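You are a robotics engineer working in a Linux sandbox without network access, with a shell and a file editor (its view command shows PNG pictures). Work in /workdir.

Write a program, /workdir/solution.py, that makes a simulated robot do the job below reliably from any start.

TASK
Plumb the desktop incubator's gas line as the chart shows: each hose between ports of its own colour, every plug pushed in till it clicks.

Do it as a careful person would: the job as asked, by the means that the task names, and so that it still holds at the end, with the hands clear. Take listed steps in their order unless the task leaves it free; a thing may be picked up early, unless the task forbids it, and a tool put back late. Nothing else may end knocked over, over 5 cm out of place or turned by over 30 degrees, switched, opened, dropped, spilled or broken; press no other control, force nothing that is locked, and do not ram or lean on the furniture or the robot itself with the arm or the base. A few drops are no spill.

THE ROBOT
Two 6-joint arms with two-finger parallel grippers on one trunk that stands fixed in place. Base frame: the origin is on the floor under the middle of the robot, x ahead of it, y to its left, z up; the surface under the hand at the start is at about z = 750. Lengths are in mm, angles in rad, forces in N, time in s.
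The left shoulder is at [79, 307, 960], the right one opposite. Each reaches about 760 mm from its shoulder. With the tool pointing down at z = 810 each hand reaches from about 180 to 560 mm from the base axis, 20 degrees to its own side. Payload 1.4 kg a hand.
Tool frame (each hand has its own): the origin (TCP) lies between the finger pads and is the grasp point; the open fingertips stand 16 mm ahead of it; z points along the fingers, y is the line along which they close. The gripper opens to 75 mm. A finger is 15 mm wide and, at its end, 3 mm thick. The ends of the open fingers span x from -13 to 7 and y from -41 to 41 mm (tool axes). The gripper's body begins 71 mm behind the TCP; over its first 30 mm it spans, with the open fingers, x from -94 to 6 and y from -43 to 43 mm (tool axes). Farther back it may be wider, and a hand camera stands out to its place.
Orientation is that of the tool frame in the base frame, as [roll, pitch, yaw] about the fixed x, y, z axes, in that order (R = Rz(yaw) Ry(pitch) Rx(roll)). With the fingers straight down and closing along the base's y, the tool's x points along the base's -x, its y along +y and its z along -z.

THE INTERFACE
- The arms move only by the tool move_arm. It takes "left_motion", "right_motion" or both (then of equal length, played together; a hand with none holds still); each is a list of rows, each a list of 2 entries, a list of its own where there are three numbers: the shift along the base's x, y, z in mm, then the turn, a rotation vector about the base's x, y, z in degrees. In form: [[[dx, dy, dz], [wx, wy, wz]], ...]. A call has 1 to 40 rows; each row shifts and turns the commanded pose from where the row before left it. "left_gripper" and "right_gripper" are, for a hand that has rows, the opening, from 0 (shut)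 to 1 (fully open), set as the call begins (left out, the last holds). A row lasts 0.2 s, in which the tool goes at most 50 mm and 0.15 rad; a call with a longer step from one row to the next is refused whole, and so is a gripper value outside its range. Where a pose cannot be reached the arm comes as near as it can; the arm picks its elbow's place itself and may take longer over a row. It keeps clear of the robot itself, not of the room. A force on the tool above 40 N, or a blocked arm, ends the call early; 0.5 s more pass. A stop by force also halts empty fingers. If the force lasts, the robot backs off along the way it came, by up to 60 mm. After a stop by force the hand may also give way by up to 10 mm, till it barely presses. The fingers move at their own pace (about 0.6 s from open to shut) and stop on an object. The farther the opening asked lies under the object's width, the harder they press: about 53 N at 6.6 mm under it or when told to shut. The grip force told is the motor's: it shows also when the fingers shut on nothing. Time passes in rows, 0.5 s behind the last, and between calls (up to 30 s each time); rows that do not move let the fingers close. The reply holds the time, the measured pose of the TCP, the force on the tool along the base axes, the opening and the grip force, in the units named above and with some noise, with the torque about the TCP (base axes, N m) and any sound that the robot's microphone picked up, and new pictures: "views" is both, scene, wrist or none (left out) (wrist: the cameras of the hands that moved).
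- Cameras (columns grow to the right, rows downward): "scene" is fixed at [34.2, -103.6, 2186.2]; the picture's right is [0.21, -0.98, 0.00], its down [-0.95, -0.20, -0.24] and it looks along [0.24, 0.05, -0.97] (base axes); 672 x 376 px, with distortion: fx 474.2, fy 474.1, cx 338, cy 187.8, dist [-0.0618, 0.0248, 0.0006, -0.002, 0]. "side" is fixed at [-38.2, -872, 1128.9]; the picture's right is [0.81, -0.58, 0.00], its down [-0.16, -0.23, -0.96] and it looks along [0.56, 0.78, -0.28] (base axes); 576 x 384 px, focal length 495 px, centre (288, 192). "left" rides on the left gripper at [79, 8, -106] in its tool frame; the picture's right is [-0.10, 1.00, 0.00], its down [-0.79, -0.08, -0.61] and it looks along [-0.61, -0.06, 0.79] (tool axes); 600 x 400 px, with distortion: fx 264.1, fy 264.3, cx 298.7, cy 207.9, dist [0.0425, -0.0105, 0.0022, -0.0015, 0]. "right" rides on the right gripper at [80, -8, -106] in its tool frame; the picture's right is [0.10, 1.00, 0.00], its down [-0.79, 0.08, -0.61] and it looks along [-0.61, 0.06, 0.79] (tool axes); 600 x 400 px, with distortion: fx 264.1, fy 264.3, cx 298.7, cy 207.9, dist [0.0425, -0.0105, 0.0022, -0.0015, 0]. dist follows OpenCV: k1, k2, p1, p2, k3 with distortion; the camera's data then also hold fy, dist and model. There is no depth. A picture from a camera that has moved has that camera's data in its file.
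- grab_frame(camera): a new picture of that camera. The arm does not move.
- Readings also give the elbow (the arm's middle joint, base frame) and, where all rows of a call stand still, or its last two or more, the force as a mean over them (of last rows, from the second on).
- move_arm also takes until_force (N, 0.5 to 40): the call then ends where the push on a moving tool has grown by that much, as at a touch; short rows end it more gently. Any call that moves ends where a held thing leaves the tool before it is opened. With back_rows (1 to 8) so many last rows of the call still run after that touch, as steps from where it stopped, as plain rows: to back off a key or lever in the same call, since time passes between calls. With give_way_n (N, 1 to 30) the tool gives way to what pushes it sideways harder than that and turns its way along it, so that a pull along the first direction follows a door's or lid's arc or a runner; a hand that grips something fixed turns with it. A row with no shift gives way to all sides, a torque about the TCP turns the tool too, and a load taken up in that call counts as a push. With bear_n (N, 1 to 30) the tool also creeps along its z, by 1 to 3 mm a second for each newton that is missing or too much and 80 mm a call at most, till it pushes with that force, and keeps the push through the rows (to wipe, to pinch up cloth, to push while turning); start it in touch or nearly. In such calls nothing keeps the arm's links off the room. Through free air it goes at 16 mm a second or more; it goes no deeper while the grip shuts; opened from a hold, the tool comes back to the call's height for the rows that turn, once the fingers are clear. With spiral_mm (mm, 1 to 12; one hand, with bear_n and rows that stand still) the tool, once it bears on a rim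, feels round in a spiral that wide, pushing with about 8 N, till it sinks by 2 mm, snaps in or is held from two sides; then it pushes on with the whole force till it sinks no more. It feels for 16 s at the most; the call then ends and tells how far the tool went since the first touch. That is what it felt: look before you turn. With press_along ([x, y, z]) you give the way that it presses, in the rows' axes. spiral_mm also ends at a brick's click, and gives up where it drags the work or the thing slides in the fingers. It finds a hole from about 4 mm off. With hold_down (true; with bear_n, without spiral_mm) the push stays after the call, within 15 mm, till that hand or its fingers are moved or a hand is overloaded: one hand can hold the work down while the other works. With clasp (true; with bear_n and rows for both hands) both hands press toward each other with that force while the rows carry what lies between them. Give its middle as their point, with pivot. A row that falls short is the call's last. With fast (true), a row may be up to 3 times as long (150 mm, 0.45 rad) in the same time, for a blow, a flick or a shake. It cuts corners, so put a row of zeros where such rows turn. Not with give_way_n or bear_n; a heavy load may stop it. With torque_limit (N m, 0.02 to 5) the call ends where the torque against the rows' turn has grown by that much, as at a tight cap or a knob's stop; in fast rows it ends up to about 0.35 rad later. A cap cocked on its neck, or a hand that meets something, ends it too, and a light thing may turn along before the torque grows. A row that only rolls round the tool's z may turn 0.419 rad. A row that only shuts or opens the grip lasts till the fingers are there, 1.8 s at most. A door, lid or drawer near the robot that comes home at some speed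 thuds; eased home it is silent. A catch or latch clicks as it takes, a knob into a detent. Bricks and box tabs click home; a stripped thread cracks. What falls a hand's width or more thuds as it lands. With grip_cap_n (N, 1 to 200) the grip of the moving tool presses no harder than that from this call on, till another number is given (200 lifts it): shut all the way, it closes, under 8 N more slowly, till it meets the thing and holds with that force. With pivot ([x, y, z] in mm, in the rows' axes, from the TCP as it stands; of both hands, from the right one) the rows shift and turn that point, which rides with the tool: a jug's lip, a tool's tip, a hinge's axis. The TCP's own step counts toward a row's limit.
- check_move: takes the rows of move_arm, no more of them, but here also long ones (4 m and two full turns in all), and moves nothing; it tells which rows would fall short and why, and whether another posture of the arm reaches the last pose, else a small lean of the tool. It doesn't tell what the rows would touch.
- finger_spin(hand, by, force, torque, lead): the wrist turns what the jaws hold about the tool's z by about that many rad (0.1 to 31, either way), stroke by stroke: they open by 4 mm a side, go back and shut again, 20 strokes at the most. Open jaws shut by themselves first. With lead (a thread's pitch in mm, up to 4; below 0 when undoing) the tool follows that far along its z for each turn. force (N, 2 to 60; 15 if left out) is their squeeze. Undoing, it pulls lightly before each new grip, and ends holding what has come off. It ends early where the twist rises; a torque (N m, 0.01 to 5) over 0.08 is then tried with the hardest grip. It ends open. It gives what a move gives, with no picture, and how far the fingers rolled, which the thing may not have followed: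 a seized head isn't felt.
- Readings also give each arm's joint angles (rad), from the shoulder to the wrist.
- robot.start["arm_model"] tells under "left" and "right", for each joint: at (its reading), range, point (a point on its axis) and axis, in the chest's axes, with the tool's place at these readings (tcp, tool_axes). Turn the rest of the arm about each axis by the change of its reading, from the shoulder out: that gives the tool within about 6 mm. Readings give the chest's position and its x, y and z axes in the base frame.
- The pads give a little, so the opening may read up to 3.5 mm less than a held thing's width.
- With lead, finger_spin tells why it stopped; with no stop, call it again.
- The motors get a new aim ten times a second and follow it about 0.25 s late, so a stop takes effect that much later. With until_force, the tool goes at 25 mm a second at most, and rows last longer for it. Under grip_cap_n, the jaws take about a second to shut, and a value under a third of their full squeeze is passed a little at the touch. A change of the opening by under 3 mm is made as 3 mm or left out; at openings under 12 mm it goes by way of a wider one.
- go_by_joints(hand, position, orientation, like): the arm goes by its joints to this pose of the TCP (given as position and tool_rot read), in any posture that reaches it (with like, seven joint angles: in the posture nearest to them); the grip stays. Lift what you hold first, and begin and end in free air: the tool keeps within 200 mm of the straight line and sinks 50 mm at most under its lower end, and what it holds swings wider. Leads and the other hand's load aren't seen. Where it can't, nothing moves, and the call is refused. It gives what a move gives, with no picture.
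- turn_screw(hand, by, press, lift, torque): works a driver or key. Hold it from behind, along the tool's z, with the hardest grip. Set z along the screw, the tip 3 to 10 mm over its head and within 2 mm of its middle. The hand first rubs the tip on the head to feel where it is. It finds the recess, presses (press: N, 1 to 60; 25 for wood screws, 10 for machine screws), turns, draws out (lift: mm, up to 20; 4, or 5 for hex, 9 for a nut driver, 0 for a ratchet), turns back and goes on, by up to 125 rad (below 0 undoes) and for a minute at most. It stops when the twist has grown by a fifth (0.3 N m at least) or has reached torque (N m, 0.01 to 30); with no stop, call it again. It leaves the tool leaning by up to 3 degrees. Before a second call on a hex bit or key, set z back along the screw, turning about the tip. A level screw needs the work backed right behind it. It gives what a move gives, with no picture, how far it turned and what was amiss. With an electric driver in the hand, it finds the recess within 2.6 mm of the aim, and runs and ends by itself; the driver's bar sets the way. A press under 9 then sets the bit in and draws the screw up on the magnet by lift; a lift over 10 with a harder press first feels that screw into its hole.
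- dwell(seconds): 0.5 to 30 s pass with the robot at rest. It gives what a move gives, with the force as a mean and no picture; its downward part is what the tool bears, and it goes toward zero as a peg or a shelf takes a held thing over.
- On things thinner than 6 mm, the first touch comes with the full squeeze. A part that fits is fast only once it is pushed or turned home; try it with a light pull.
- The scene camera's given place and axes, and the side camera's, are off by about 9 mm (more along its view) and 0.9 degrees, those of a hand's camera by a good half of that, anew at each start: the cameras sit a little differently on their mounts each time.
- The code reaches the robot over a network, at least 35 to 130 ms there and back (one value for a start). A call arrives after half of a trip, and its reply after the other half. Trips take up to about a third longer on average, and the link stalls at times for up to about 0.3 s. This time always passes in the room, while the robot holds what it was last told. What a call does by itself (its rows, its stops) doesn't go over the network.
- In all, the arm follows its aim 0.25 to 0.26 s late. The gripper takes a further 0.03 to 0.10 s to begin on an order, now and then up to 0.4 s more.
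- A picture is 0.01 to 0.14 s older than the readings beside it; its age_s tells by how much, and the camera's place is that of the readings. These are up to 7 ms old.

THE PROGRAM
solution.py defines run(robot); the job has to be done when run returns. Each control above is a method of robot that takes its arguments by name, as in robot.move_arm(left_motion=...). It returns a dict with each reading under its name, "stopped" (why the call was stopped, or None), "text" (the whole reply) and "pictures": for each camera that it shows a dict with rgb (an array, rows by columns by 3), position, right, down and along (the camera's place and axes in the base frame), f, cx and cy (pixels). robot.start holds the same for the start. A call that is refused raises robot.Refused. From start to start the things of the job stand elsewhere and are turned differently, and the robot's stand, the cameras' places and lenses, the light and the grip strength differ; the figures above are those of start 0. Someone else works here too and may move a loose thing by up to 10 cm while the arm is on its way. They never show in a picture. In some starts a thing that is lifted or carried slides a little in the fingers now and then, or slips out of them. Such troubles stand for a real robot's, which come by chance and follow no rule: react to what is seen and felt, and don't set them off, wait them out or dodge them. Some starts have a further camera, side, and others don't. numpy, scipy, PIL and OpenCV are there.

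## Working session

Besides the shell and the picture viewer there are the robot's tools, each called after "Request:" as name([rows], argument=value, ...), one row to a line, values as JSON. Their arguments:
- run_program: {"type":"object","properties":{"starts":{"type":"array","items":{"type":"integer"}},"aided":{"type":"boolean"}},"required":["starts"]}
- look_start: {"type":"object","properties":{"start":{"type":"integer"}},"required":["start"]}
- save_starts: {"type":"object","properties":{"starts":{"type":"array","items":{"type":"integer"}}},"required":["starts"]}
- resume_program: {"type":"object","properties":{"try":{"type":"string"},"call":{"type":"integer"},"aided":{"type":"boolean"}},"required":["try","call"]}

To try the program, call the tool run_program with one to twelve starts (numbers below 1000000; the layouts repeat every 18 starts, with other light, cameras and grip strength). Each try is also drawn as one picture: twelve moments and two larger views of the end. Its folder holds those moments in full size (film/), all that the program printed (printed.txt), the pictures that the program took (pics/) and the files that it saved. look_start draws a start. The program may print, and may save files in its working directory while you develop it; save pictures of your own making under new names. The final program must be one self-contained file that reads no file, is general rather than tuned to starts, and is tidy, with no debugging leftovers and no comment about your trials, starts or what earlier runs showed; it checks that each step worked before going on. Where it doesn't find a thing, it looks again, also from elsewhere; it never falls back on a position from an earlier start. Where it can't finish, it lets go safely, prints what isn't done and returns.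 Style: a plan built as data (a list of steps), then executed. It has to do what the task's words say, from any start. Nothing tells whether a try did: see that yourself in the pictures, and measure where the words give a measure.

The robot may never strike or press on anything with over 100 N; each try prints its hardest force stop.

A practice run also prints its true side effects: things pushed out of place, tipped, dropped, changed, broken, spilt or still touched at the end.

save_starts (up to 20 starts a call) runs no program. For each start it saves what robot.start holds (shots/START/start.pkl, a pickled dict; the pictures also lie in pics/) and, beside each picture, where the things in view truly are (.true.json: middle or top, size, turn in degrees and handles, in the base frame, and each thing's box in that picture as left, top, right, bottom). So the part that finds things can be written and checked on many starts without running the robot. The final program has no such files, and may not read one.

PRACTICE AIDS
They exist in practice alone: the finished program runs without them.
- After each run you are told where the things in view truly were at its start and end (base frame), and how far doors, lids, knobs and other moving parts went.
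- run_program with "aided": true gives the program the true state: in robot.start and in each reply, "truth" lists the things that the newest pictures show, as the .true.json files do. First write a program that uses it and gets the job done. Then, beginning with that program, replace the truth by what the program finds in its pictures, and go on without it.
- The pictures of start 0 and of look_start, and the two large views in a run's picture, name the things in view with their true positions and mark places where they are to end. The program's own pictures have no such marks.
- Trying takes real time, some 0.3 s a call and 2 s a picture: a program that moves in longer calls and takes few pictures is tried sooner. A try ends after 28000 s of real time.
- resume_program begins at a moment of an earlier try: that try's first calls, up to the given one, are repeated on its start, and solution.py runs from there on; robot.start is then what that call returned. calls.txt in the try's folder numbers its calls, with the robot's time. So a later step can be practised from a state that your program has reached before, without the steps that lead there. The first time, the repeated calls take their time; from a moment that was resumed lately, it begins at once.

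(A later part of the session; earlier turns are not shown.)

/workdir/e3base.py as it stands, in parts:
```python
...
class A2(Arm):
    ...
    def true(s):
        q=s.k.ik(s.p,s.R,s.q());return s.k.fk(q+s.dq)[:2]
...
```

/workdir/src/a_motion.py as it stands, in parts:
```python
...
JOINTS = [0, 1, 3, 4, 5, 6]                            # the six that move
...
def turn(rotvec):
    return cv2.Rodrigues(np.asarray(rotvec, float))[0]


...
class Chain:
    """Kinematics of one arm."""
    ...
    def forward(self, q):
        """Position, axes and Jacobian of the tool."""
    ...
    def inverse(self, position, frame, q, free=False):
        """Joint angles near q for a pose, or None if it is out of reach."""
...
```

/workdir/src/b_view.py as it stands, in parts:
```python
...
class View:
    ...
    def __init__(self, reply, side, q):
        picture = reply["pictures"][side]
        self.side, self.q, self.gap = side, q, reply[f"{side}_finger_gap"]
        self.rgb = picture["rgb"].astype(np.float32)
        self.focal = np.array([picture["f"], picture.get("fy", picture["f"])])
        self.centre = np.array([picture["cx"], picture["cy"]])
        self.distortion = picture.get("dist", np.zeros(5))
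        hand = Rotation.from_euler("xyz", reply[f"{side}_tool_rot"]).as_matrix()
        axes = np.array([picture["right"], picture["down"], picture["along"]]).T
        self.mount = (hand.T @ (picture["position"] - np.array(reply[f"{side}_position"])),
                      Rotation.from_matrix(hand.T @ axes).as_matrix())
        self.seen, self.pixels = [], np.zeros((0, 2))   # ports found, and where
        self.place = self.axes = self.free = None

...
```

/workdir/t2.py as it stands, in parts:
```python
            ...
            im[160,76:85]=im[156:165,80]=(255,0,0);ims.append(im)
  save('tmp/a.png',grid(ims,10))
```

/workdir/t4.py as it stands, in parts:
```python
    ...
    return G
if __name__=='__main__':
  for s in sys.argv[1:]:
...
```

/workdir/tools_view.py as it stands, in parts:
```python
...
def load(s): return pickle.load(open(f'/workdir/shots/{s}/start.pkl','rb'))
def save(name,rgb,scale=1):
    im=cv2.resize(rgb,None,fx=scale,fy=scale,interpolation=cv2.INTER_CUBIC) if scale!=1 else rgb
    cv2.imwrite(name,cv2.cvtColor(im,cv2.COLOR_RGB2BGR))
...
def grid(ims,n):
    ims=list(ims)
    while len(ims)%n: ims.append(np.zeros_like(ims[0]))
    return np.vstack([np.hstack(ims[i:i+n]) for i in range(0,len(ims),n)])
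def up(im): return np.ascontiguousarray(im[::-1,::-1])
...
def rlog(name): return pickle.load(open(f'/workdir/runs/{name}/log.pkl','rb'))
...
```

View /workdir/runs/013_start0/film.png

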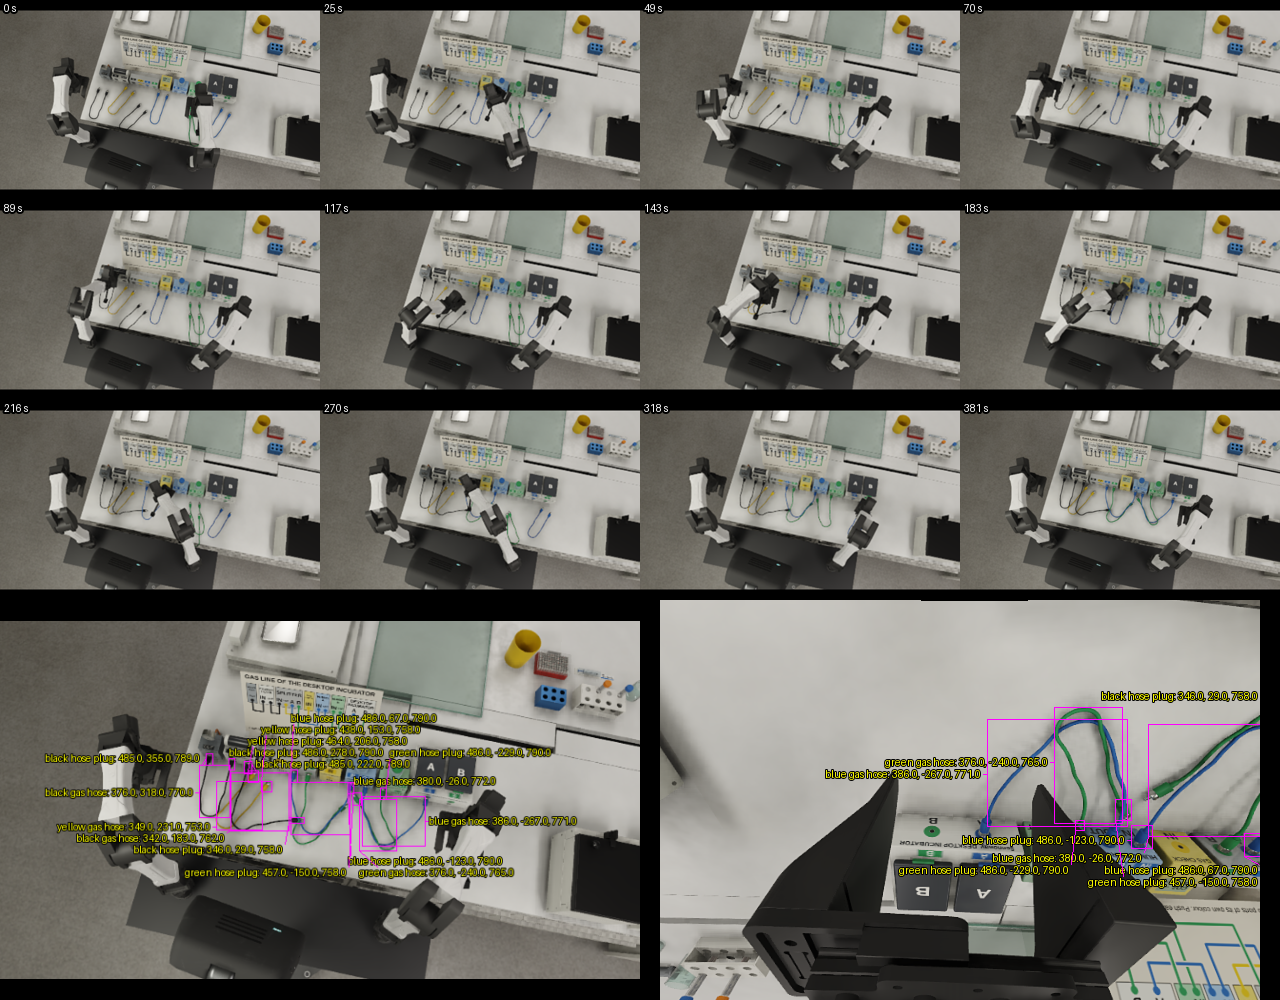

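```bash
cd /workdir && for s in 3 7; do echo == $s; sed 's/stopped in row/row/; s/; the commanded pose is now the measured one//' runs/013_start$s/notes.txt | grep -v -e '  pre' -e STOP -e stand | cut -c1-110 | awk '/straddle/{last=$0;next} /land/{l2=$0;next} {if(last)print last; if(l2)print l2; last="";l2=""; print}' | sed 's/  */ /g' | head -95; done
```

```text
== 3
[15] survey 14 [558.3 -0. 445.3]
[17] gas OUT left [434.6 452. ] -36 t 35.1
[20] straddle [-3.3 1.7 0. ] 0.86 miss [1.5 0.6 0.9] 1
[21] gap 15.0 [ 2.2 -0. 8.9] [-0.9 0. 0.5]
[24] land 0 0 [-4.1 0.5 -1.1]
[25] push 21 None None [-0.9 -0.8 0.5]
[26] push 28 snap None [3.2 0.8 0.3]
[29] filter IN left [441.4 332.8] -54 t 62.5
[32] straddle [-0.4 2.8 0. ] 0.53 miss [-2.1 -1.4 0.5] 3
[33] gap 14.6 [ 0.1 -0. 10.3] [-0.8 0. 0.5]
[37] land 0 0 [-3.5 -1.1 0.2]
[38] push 28 None None [-0.4 0.2 0.9]
[39] push 34 snap row 8 (left hand): the arm was blocked [ 5.9 -1.6 3.6]
[42] filter OUT left [505.8 217.7] -26 t 94.9
[49] straddle [-5.5 3.2 0. ] 0.61 miss [2.9 3.3 0.3] 3
[50] gap 14.6 [3.6 0. 8.1] [-0.8 0. 0.5]
[53] land 0 0 [-6.4 -0.1 -0.8]
[54] push 34 snap row 8 (left hand): the arm was blocked [ 2.3 -0.9 2.6]
[57] splitter IN left [489.4 170.3] -54 t 126.7
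[64] straddle [-3.9 5.5 0. ] 0.63 miss [1.1 2.4 0.3] 4
[65] gap 14.3 [2.3 0. 8.9] [-0.8 0. 0.5]
[68] land 0 0 [-7.4 -0.6 0.9]
[69] push 34 None row 8 (left hand): the arm was blocked [-3.3 -0.7 3.8]
[73] land 3.5 0 [-5.2 -0.5 -2. ]
[74] push 34 None row 8 (left hand): the arm was blocked [-3.8 -0.5 3.7]
[78] land -3.5 0 [-5.4 -0.5 1.8]
[79] push 34 snap row 8 (left hand): the arm was blocked [ 1.1 -0.4 1.7]
[82] splitter TEST left [421.2 304.8] 15 t 190.3
[89] straddle [-2.8 -0.4 0. ] 0.93 miss [-2.3 -0.1 0.2] 1
[90] gap 14.5 [-0.7 0. 10.7] [-0.9 0. 0.5]
[95] land 0 0 [-2.4 0.5 -0.8]
[96] push 34 snap row 8 (left hand): the arm was blocked [6.6 1.2 1.9]
[100] splitter A left [450. 101.7] 14 t 230.7
[105] straddle [-2.5 -0.5 0. ] 0.92 miss [-1.8 -0.9 0. ] 4
[106] gap 14.8 [-0.3 0. 10.5] [-0.8 0. 0.5]
[109] land 0 0 [-2.2 0.4 -0.8]
[110] push 34 snap row 8 (left hand): the arm was blocked [6.1 0.9 1.4]
[113] humidifier A IN left [478.8 39.2] -36 t 259.1
[118] straddle [-1.6 0.8 0. ] 0.91 miss [-0.4 2.6 0.4] 2
[119] gap 14.5 [1. 0. 9.7] [-0.8 0. 0.5]
[122] land 0 0 [-1.1 1.1 0.6]
[123] push 34 snap row 8 (left hand): the force on the tool passed its limit at 40 N (the readings are from 
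[127] splitter B left [ 354.8 -145.2] 16 t 292.0
[135] straddle [-0.9 1.9 0. ] 0.96 miss [ 7.7 -6.8 4.8] 5
[136] gap 14.6 [ 6.9 -0. 6. ] [-0.8 0. 0.5]
[142] land 0 0 [1.6 1.4 0. ]
[143] push 34 None row 8 (left hand): the arm was blocked (hand on something outside) [7.1 2. 1.9]
[147] land 3.5 0 [ 5.1 0.7 -3. ]
[148] push 34 None row 8 (left hand): the arm was blocked (hand on something outside) [7.7 1.8 2.1]
[152] land -3.5 0 [5.4 0.3 3.4]
[153] push 34 None row 8 (left hand): the arm was blocked (hand on something outside) [8. 1.9 2. ]
[157] land 0 3.5 [ 6.2 -2.4 -0. ]
[158] push 34 None row 8 (left hand): the arm was blocked (hand on something outside) [8.6 1.9 1.9]
[162] land 0 -3.5 [ 5.7 3.5 -0.3]
[163] push 34 None row 8 (left hand): the arm was blocked (hand on something outside) [7.9 1.6 1.9]
[167] land 7 0 [ 4.7 -0.7 -6.2]
[168] push 34 None row 8 (left hand): the arm was blocked (hand on something outside) [7.4 1.5 2.2]
[172] land -7 0 [ 5.3 -0. 6.7]
[173] push 34 None row 8 (left hand): the arm was blocked (hand on something outside) [7.9 1.8 2.1]
[177] humidifier A OUT right [ 508.4 -270.8] -6 t 433.7
[180] straddle [-3.3 0. 0. ] 0.91 miss [-0.1 1.1 0.6] 4
[181] gap 14.5 [ 1. -0. 9.7] [-0.9 0. 0.5]
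[184] land 0 0 [-3.1 -0.4 0.9]
[185] push 34 snap row 9 (right hand): the arm was blocked [ 5.9 -1.1 2.2]
[188] incubator A right [ 501. -330.] -8 t 459.1
[190] humidifier B OUT right [ 500.8 -170.1] -63 t 465.3
[195] straddle [-0.8 1.7 0. ] 0.87 miss [-2.6 0.6 1. ] 2
[196] gap 14.5 [-1.4 -0. 11.2] [-0.8 0. 0.5]
[202] land 0 0 [-1.1 -1.3 0.6]
[203] push 34 snap row 8 (right hand): the arm was blocked [ 7.4 -2. 3.3]
[206] incubator B right [ 457.4 -211.9] -67 t 506.0
[213] straddle [-3.6 5.5 0. ] 0.64 miss [12.3 -2.2 0.7] 0
[214] gap 15.0 [11.5 -0. 3.1] [-0.8 0. 0.5]
[219] land 0 0 [-11. 0.6 1.1]
[220] push 34 snap row 8 (right hand): the arm was blocked [-4.1 1.3 3.5]
== 7
[15] survey 14 [545.6 0. 506. ]
[17] gas OUT left [468.4 519.6] -8 t 34.3
[24] straddle [-5.5 1.2 0. ] 0.54 miss [-2.6 -0.6 0.8] 4
[25] gap 15.0 [-5.2 -0. 13.5] [-0.9 0. 0.5]
[28] land 0 0 [ 0.7 -0.9 0.4]
[29] push 21 None None [ 3.7 -0.1 0.9]
[30] push 28 snap None [8.3 0.2 0.8]
[33] filter IN left [490. 432.4] -15 t 67.1
[40] straddle [-5.5 2. 0. ] 0.68 miss [-2.1 2.3 0.6] 5
[41] gap 15.0 [-0.4 -0. 10.5] [-0.9 0. 0.5]
[44] land 0 0 [-7. -0.6 0.3]
[45] push 28 None None [-4.4 -0.1 0.4]
[46] push 34 snap row 8 (left hand): the arm was blocked [ 1.9 -0.6 2.9]
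[49] filter OUT left [455.4 261.2] 2 t 100.8
[54] straddle [-5.5 0. 0. ] 0.72 miss [0.4 1.3 0.9] 5
[55] gap 15.0 [ 1.4 -0. 9.5] [-0.8 0. 0.5]
[58] land 0 0 [-5.6 -0.1 1. ]
[59] push 34 snap row 8 (left hand): the arm was blocked [ 4. -0.3 3.6]
[62] splitter IN left [463.4 210.2] -43 t 127.8
[69] straddle [-4.7 5.5 0. ] 0.77 miss [-1.8 0.4 0.8] 3
[70] gap 15.2 [-0.5 -0. 10.6] [-0.8 0. 0.5]
[76] land 0 0 [-6.6 -2.1 1.2]
[77] push 34 snap row 8 (left hand): the arm was blocked [ 2.1 -2.5 3.5]
[80] splitter TEST left [420.8 366. ] -24 t 170.0
[87] straddle [-3.2 0.8 0. ] 0.76 miss [3. 2.1 0.4] 2
[88] gap 15.2 [ 3.5 -0. 8.2] [-0.9 0. 0.5]
[94] land 0 0 [-13.1 15.3 -1. ]
[95] push 34 None row 8 (left hand): the arm was blocked [-2.1 27.4 11.3]
[99] land 3.5 0 [-16.5 10.2 -2.1]
[100] push 34 None row 8 (left hand): the arm was blocked [-2.4 27.7 13.9]
[104] land -3.5 0 [-16.7 7.1 1.3]
[105] push 34 None row 8 (left hand): the arm was blocked [-2.9 27. 7.6]
[109] land 0 3.5 [-18.2 2.6 -1. ]
[110] push 34 None row 8 (left hand): the arm was blocked [-3.2 27.9 10.6]
[114] land 0 -3.5 [-20.4 4.1 -0.9]
[115] push 34 None row 8 (left hand): the arm was blocked [-2.4 23.4 11.1]
[119] land 7 0 [-22.5 0.6 -0.2]
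[120] push 34 None row 8 (left hand): the arm was blocked [-3.2 25.2 19.6]
[124] land -7 0 [-15.5 -4.6 3. ]
[125] push 34 None row 8 (left hand): the arm was blocked [-2.1 14.5 7.2]
[128] splitter A left [364.2 121.5] 36 t 303.6
[131] straddle [-1.7 -1.2 0. ] 0.88 miss [ 1.7 -3.7 1.1] 3
[132] gap 15.0 [2.5 0. 8.8] [-0.8 0. 0.5]
[137] land 0 0 [-1.4 0.7 0.5]
[138] push 34 snap row 8 (left hand): the arm was blocked [7.4 1.4 2.6]
[141] humidifier A IN left [438.4 55.6] -36 t 334.8
[146] straddle [ 1.5 -0.4 0. ] 0.91 miss [-0.5 0.5 0.5] 3
[147] gap 15.0 [0.8 0. 9.8] [-0.8 0. 0.5]
[153] land 0 0 [-0.5 1.4 0.8]
[154] push 34 snap row 9 (left hand): the arm was blocked [8.4 1.4 1.7]
[157] splitter B left [513.2 -52.4] -76 t 372.6
[160] straddle [0.4 1.2 0. ] 0.37 miss [-1.5 -3.2 7.5] 1
[161] gap 14.6 [-0.4 -0.1 10.6] [-0.8 0. 0.5]
[167] land 0 0 [3. 0.4 3.1]
[168] push 34 snap row 8 (left hand): the arm was blocked [10.8 0.4 6.4]
[171] humidifier B IN right [ 500.4 -188.8] 3 t 409.8
[175] straddle [-1.7 0. 0. ] 0.79 miss [-3. 0.4 0.6] 3
[176] gap 15.0 [-1.4 -0. 11.1] [-0.9 0. 0.5]
[179] land 0 0 [-1.4 -0.6 0.7]
[180] push 34 snap row 9 (right hand): the arm was blocked [ 7.5 -0.7 2. ]
[183] humidifier A OUT right [ 497.4 -344.4] 23 t 438.4
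[188] straddle [-2.5 -0.1 0. ] 0.84 miss [-1. -1.8 0.6] 0
[189] gap 15.2 [ 0.2 -0. 10.2] [-0.8 0. 0.5]
[192] land 0 0 [-1.3 -0.8 0.9]
[193] push 34 snap row 8 (right hand): the force on the tool passed its limit at 40 N (the readings are from
[196] incubator A right [ 521.4 -399.2] 21 t 468.9
[198] humidifier B OUT right [443.2 -48.8] -53 t 475.7
```

```bash
cd /workdir && cat > ov.py <<'EOF'
from tools_view import *
def pic(L,i):
    p=L[i]['d']['pictures'];im=up(next(iter(p.values()))['rgb']).copy();cv2.putText(im,str(i),(4,20),0,.7,(255,0,0),2);return im
def isov(l):
    d=l['d'];return l['call']!='start' and d.get('pictures') and any(abs(d.get(n+'_position',[0,0,0])[2]-975)<20 for n in d['pictures'])
if __name__=='__main__':
    L=rlog(sys.argv[1])
    I=[int(a) for a in sys.argv[2:]] or [i for i,l in enumerate(L) if i>15 and isov(l)]
    ims=[pic(L,i) for i in I]
    if len(sys.argv)==2: ims=[cv2.resize(im[110:390,40:560],None,fx=.85,fy=.85,interpolation=cv2.INTER_AREA) for im in ims];[cv2.putText(im,str(i),(4,20),0,.7,(255,0,0),2) for im,i in zip(ims,I)]
    save('tmp/a.png',grid(ims,3 if len(ims)>4 else 2))
EOF
python3 ov.py 013_start0
```

```text
(no output)
```

View /workdir/tmp/a.png

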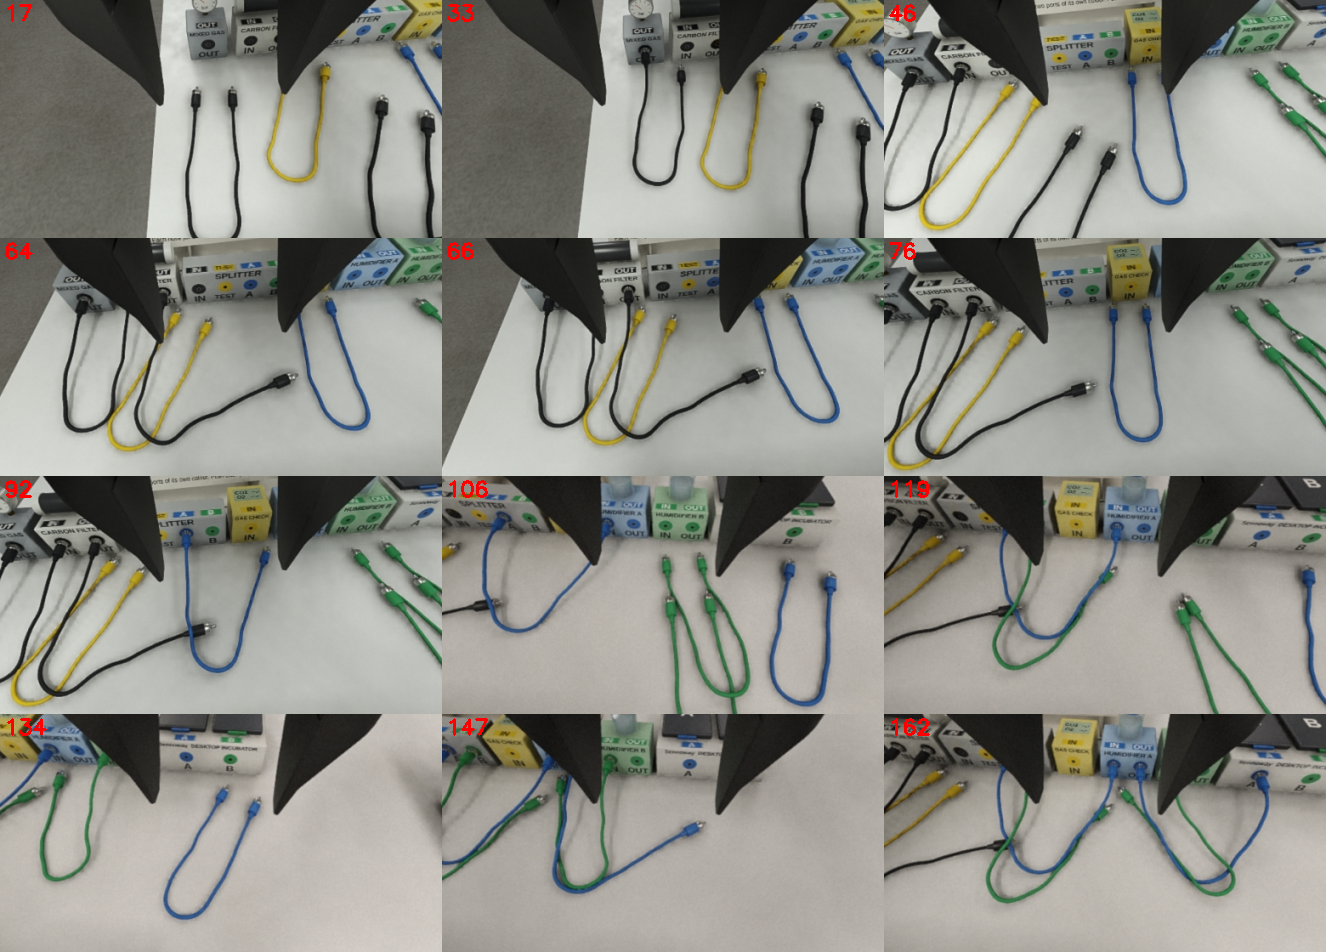

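```bash
cd /workdir && python3 ov.py 013_start7 80 81 87 90 157 158 160 196 197 && cp tmp/a.png tmp/b.png && python3 -c "
import cv2;im=cv2.imread('/workdir/tmp/b.png');cv2.imwrite('/workdir/tmp/b.png',cv2.resize(im,None,fx=.8,fy=.8,interpolation=cv2.INTER_AREA))"
```

```text
(no output)
```

View /workdir/tmp/b.png

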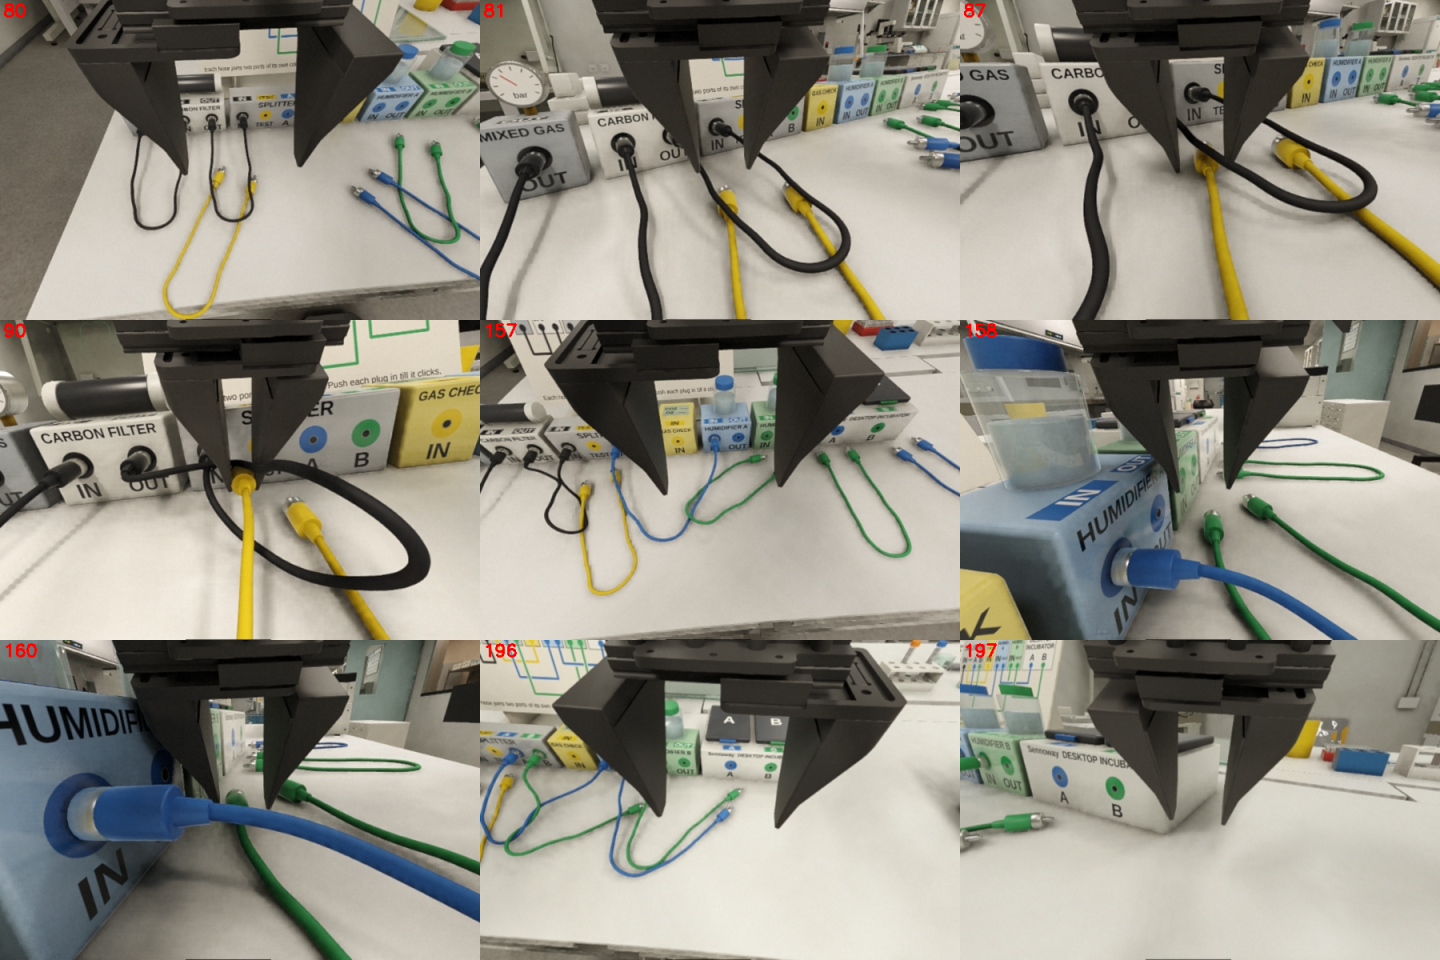

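```bash
cd /workdir && python3 - <<'EOF'
import json,glob,numpy as np
for s in (0,1,2,3,4,6,7,8,9,12,13,17):
    H={}
    for f in glob.glob(f'shots/{s}/pics/*.true.json'):
        j=json.load(open(f));j=j if isinstance(j,list) else j.get('things',j)
        for t in j:
            if 'corners' in t: H[tuple(t['centre'])]=t
    o=[]
    for t in sorted(H.values(),key=lambda t:-t['centre'][1]):
        c=np.array(t['corners']);a=c[c[:,2]>755];b=c[c[:,2]<=755]
        o.append(f"{t['name'][:3]} {np.linalg.norm(a.mean(0)-b.mean(0)):.0f}" if len(a)==2 else t['name'][:3]+' ?')
    print(s,o)
EOF
cat > t5.py <<'EOF'
from t1 import *
# replay commanded poses to get lag in joint space
L=rlog(sys.argv[1]);ch={n:Chain(L[0]['d'],n) for n in('left','right')}
def Q(d,n): return ch[n].inverse(np.array(d[n+'_position']),Rotation.from_euler('xyz',d[n+'_tool_rot']).as_matrix(),np.array(d[n+'_joint angles'])[JOINTS],free=True)
cmd={n:ch[n].forward(Q(L[0]['d'],n))[:2] for n in ch};I=[int(a) for a in sys.argv[2:]];prev={n:Q(L[0]['d'],n) for n in ch}
for i,l in enumerate(L):
    if l['call']!='move_arm': continue
    n='left' if 'left_motion' in l['k'] else 'right';p,R=cmd[n]
    for a,b in l['k'][n+'_motion']: p=p+a;R=turn(np.radians(b))@R
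    cmd[n]=p,R;q=Q(l['d'],n)
    if i in I: print(i,n[0],'lag',1000*(ch[n].inverse(p,R,q,free=True)-q),'dq',(1000*(q-prev[n])).round(),l['d'][n+'_position'])
    prev[n]=q
    if l['d']['stopped']: cmd={n:ch[n].forward(Q(l['d'],n))[:2] for n in ch}
EOF
python3 t5.py 013_start0 17 18 19 20 21 22 46 47 48 49 50 51 76 77 78 79 80 81 106 107 108 109 119 120 121 122
```

```text
0 ['bla 157', 'yel 164', 'bla 158', 'blu 169', 'gre 160', 'blu 161']
1 ['bla 157', 'yel 164', 'bla ?', 'blu 167', 'gre 160', 'blu 161']
2 ['bla 160', 'yel 164', 'bla 157', 'blu 168', 'gre 159', 'blu 161']
3 ['bla 157', 'yel 163', 'bla 161', 'blu 168', 'gre 157', 'blu 162']
4 ['bla 160', 'yel 166', 'bla 160', 'blu 168', 'gre 160', 'blu 162']
6 ['bla 160', 'yel 164', 'bla 160', 'blu 168', 'gre 159', 'blu 162']
7 ['bla 160', 'yel 165', 'bla 157', 'blu 168', 'gre ?', 'blu 162']
8 ['bla 160', 'yel 164', 'bla 157', 'blu ?', 'gre 160', 'blu 161']
9 ['bla 160', 'yel 164', 'bla 157', 'blu ?', 'gre 160', 'blu 161']
12 ['bla 160', 'yel 166', 'bla 157', 'blu ?', 'gre ?', 'blu 162']
13 ['bla 159', 'yel ?', 'bla 160', 'blu 168', 'gre 160', 'blu 162']
17 ['bla 157', 'yel 166', 'bla ?', 'blu 170', 'gre 158', 'blu 162']
17 l lag [ -1.  -23.3  12.6 -10.4   5.3  20.6] dq [228. -98. 158. -74.   1. 229.] [293.9, 351.2, 970.7]
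18 l lag [  8.   17.9  10.9 -27.7  -1.7  16.5] dq [ -130.   149.   570. -1225.  -197.  -156.] [380.1, 386.2, 809.8]
19 l lag [  8.9  29.2 -21.9 -31.9   4.   11.5] dq [  12.  200.  -20. -180.  -33.  -26.] [397.4, 383.1, 764.5]
20 l lag [  7.5  38.8 -13.7 -13.3   5.2   9.8] dq [ 2.  1. -1.  2.  5.  3.] [397.2, 383.1, 764.2]
21 l lag [  9.   35.2 -24.2 -36.9   7.   10.5] dq [  1.   4. -12.  11.  -5.   1.] [399.1, 382.6, 764.8]
22 l lag [  8.5  44.9 -16.  -19.3   9.9  10.9] dq [ 1.  1. -2.  4.  2. -1.] [398.7, 382.7, 764.5]
46 l lag [ 10.    2.8  28.2  -4.3 -27.4  26.9] dq [ 666.   66. -788. 1287.   -8.  658.] [300.5, 51.9, 979.2]
47 l lag [ -0.5   7.9  13.7  -7.7 -10.4  -9.8] dq [ -135.  -214.  1078. -1402.   -30.  -723.] [339.4, 111.0, 807.8]
48 l lag [  6.2  13.7  -8.1 -13.7  10.6   0.9] dq [ -16.  204.  -21. -195.    1.  -12.] [358.4, 106.4, 762.3]
49 l lag [ 4.9 24.2  0.1  7.2 10.2  2.8] dq [ 2.  0. -0.  2.  2. -0.] [358.0, 106.4, 762.1]
50 l lag [ 16.9  17.4  -7.  -21.8  16.   23.3] dq [  3. -43.  69. -23.   5.   8.] [343.6, 114.9, 762.6]
51 l lag [17.8 27.9 -1.3  2.6 16.4 24.1] dq [-1.  0.  1.  0. -0. -1.] [343.4, 115.3, 762.4]
76 l lag [ 10.9  11.9  -0.4  23.  -27.1  26.1] dq [ 600.  -30. -830. 1283.  136. 1010.] [298.1, 22.3, 974.8]
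77 l lag [-0.1  9.8 17.9 -6.1 -4.5 -9.3] dq [  -56.   230.   325. -1018.   285.  -234.] [448.1, -5.8, 808.0]
78 l lag [-2.  20.3 -4.7  3.7 -7.2 -6. ] dq [ -18.  118.  -20. -132.    6.  -25.] [467.8, -7.9, 766.5]
79 l lag [ -1.1  24.8   7.2  23.  -15.5  -7.5] dq [-1. 11. -2.  2.  1.  1.] [466.8, -6.2, 761.6]
80 l lag [ -2.5  18.4  -4.6 -11.9 -10.3  -5.2] dq [ 16. -33.  46.   6.  21.  36.] [454.4, -3.7, 764.3]
81 l lag [ -2.7  27.3   3.8  12.3 -18.6  -6. ] dq [-0.  6.  1. -5. -0.  1.] [454.0, -3.4, 761.4]
106 r lag [ -6.8 -27.8  -0.1  24.  -12.3 -33.9] dq [-240. -447.  -86. 1041. -238. -171.] [297.2, -236.9, 976.0]
107 r lag [ -5.5   5.6  23.8 -13.9 -10.1 -24.7] dq [  -37.   213.   511. -1254.     5.  -212.] [412.2, -239.0, 808.2]
108 r lag [ -4.4  12.8  -1.9 -13.4  -1.3 -26.9] dq [  -3.  194.  -28. -180.    4.    2.] [431.6, -237.7, 761.9]
109 r lag [ -3.5  20.9   6.1  11.7   0.6 -25.9] dq [-1.  3.  1. -3. -3. -1.] [431.3, -237.8, 760.8]
119 r lag [  5.2 -41.9  49.    8.4 -24.4 -20.7] dq [-148. -542.  190.  768. -353.  -71.] [300.8, -116.4, 977.8]
120 r lag [ 15.8  -0.8  33.8 -25.6   4.5 -25.1] dq [ -496.  -172.   975. -1298.  -215.  -916.] [351.6, -256.2, 809.8]
121 r lag [ 14.9   5.8   3.4 -14.9  14.4 -13.4] dq [  19.  227.    4. -257.   -9.    1.] [369.1, -247.6, 762.8]
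122 r lag [ 14.6  11.7  10.    9.4  15.4 -14.5] dq [ 1.  3.  1. -4.  5.  1.] [368.9, -248.1, 761.8]
```

```bash
cd /workdir && python3 - <<'EOF'
from ov import *
ims=[]
for r,I in (('013_start0',(65,18,24,39,83,86)),('013_start3',(135,137,189,213))):
    L=rlog(r)
    for i in I:
        while not L[i]['d'].get('pictures'): i+=1
        im=pic(L,i)[90:330,150:430];im=cv2.resize(im,None,fx=1.1,fy=1.1,interpolation=cv2.INTER_CUBIC);cv2.putText(im,str(i),(4,20),0,.7,(255,0,0),2);ims.append(im)
save('tmp/a.png',grid(ims,5))
EOF
```

```text
(no output)
```

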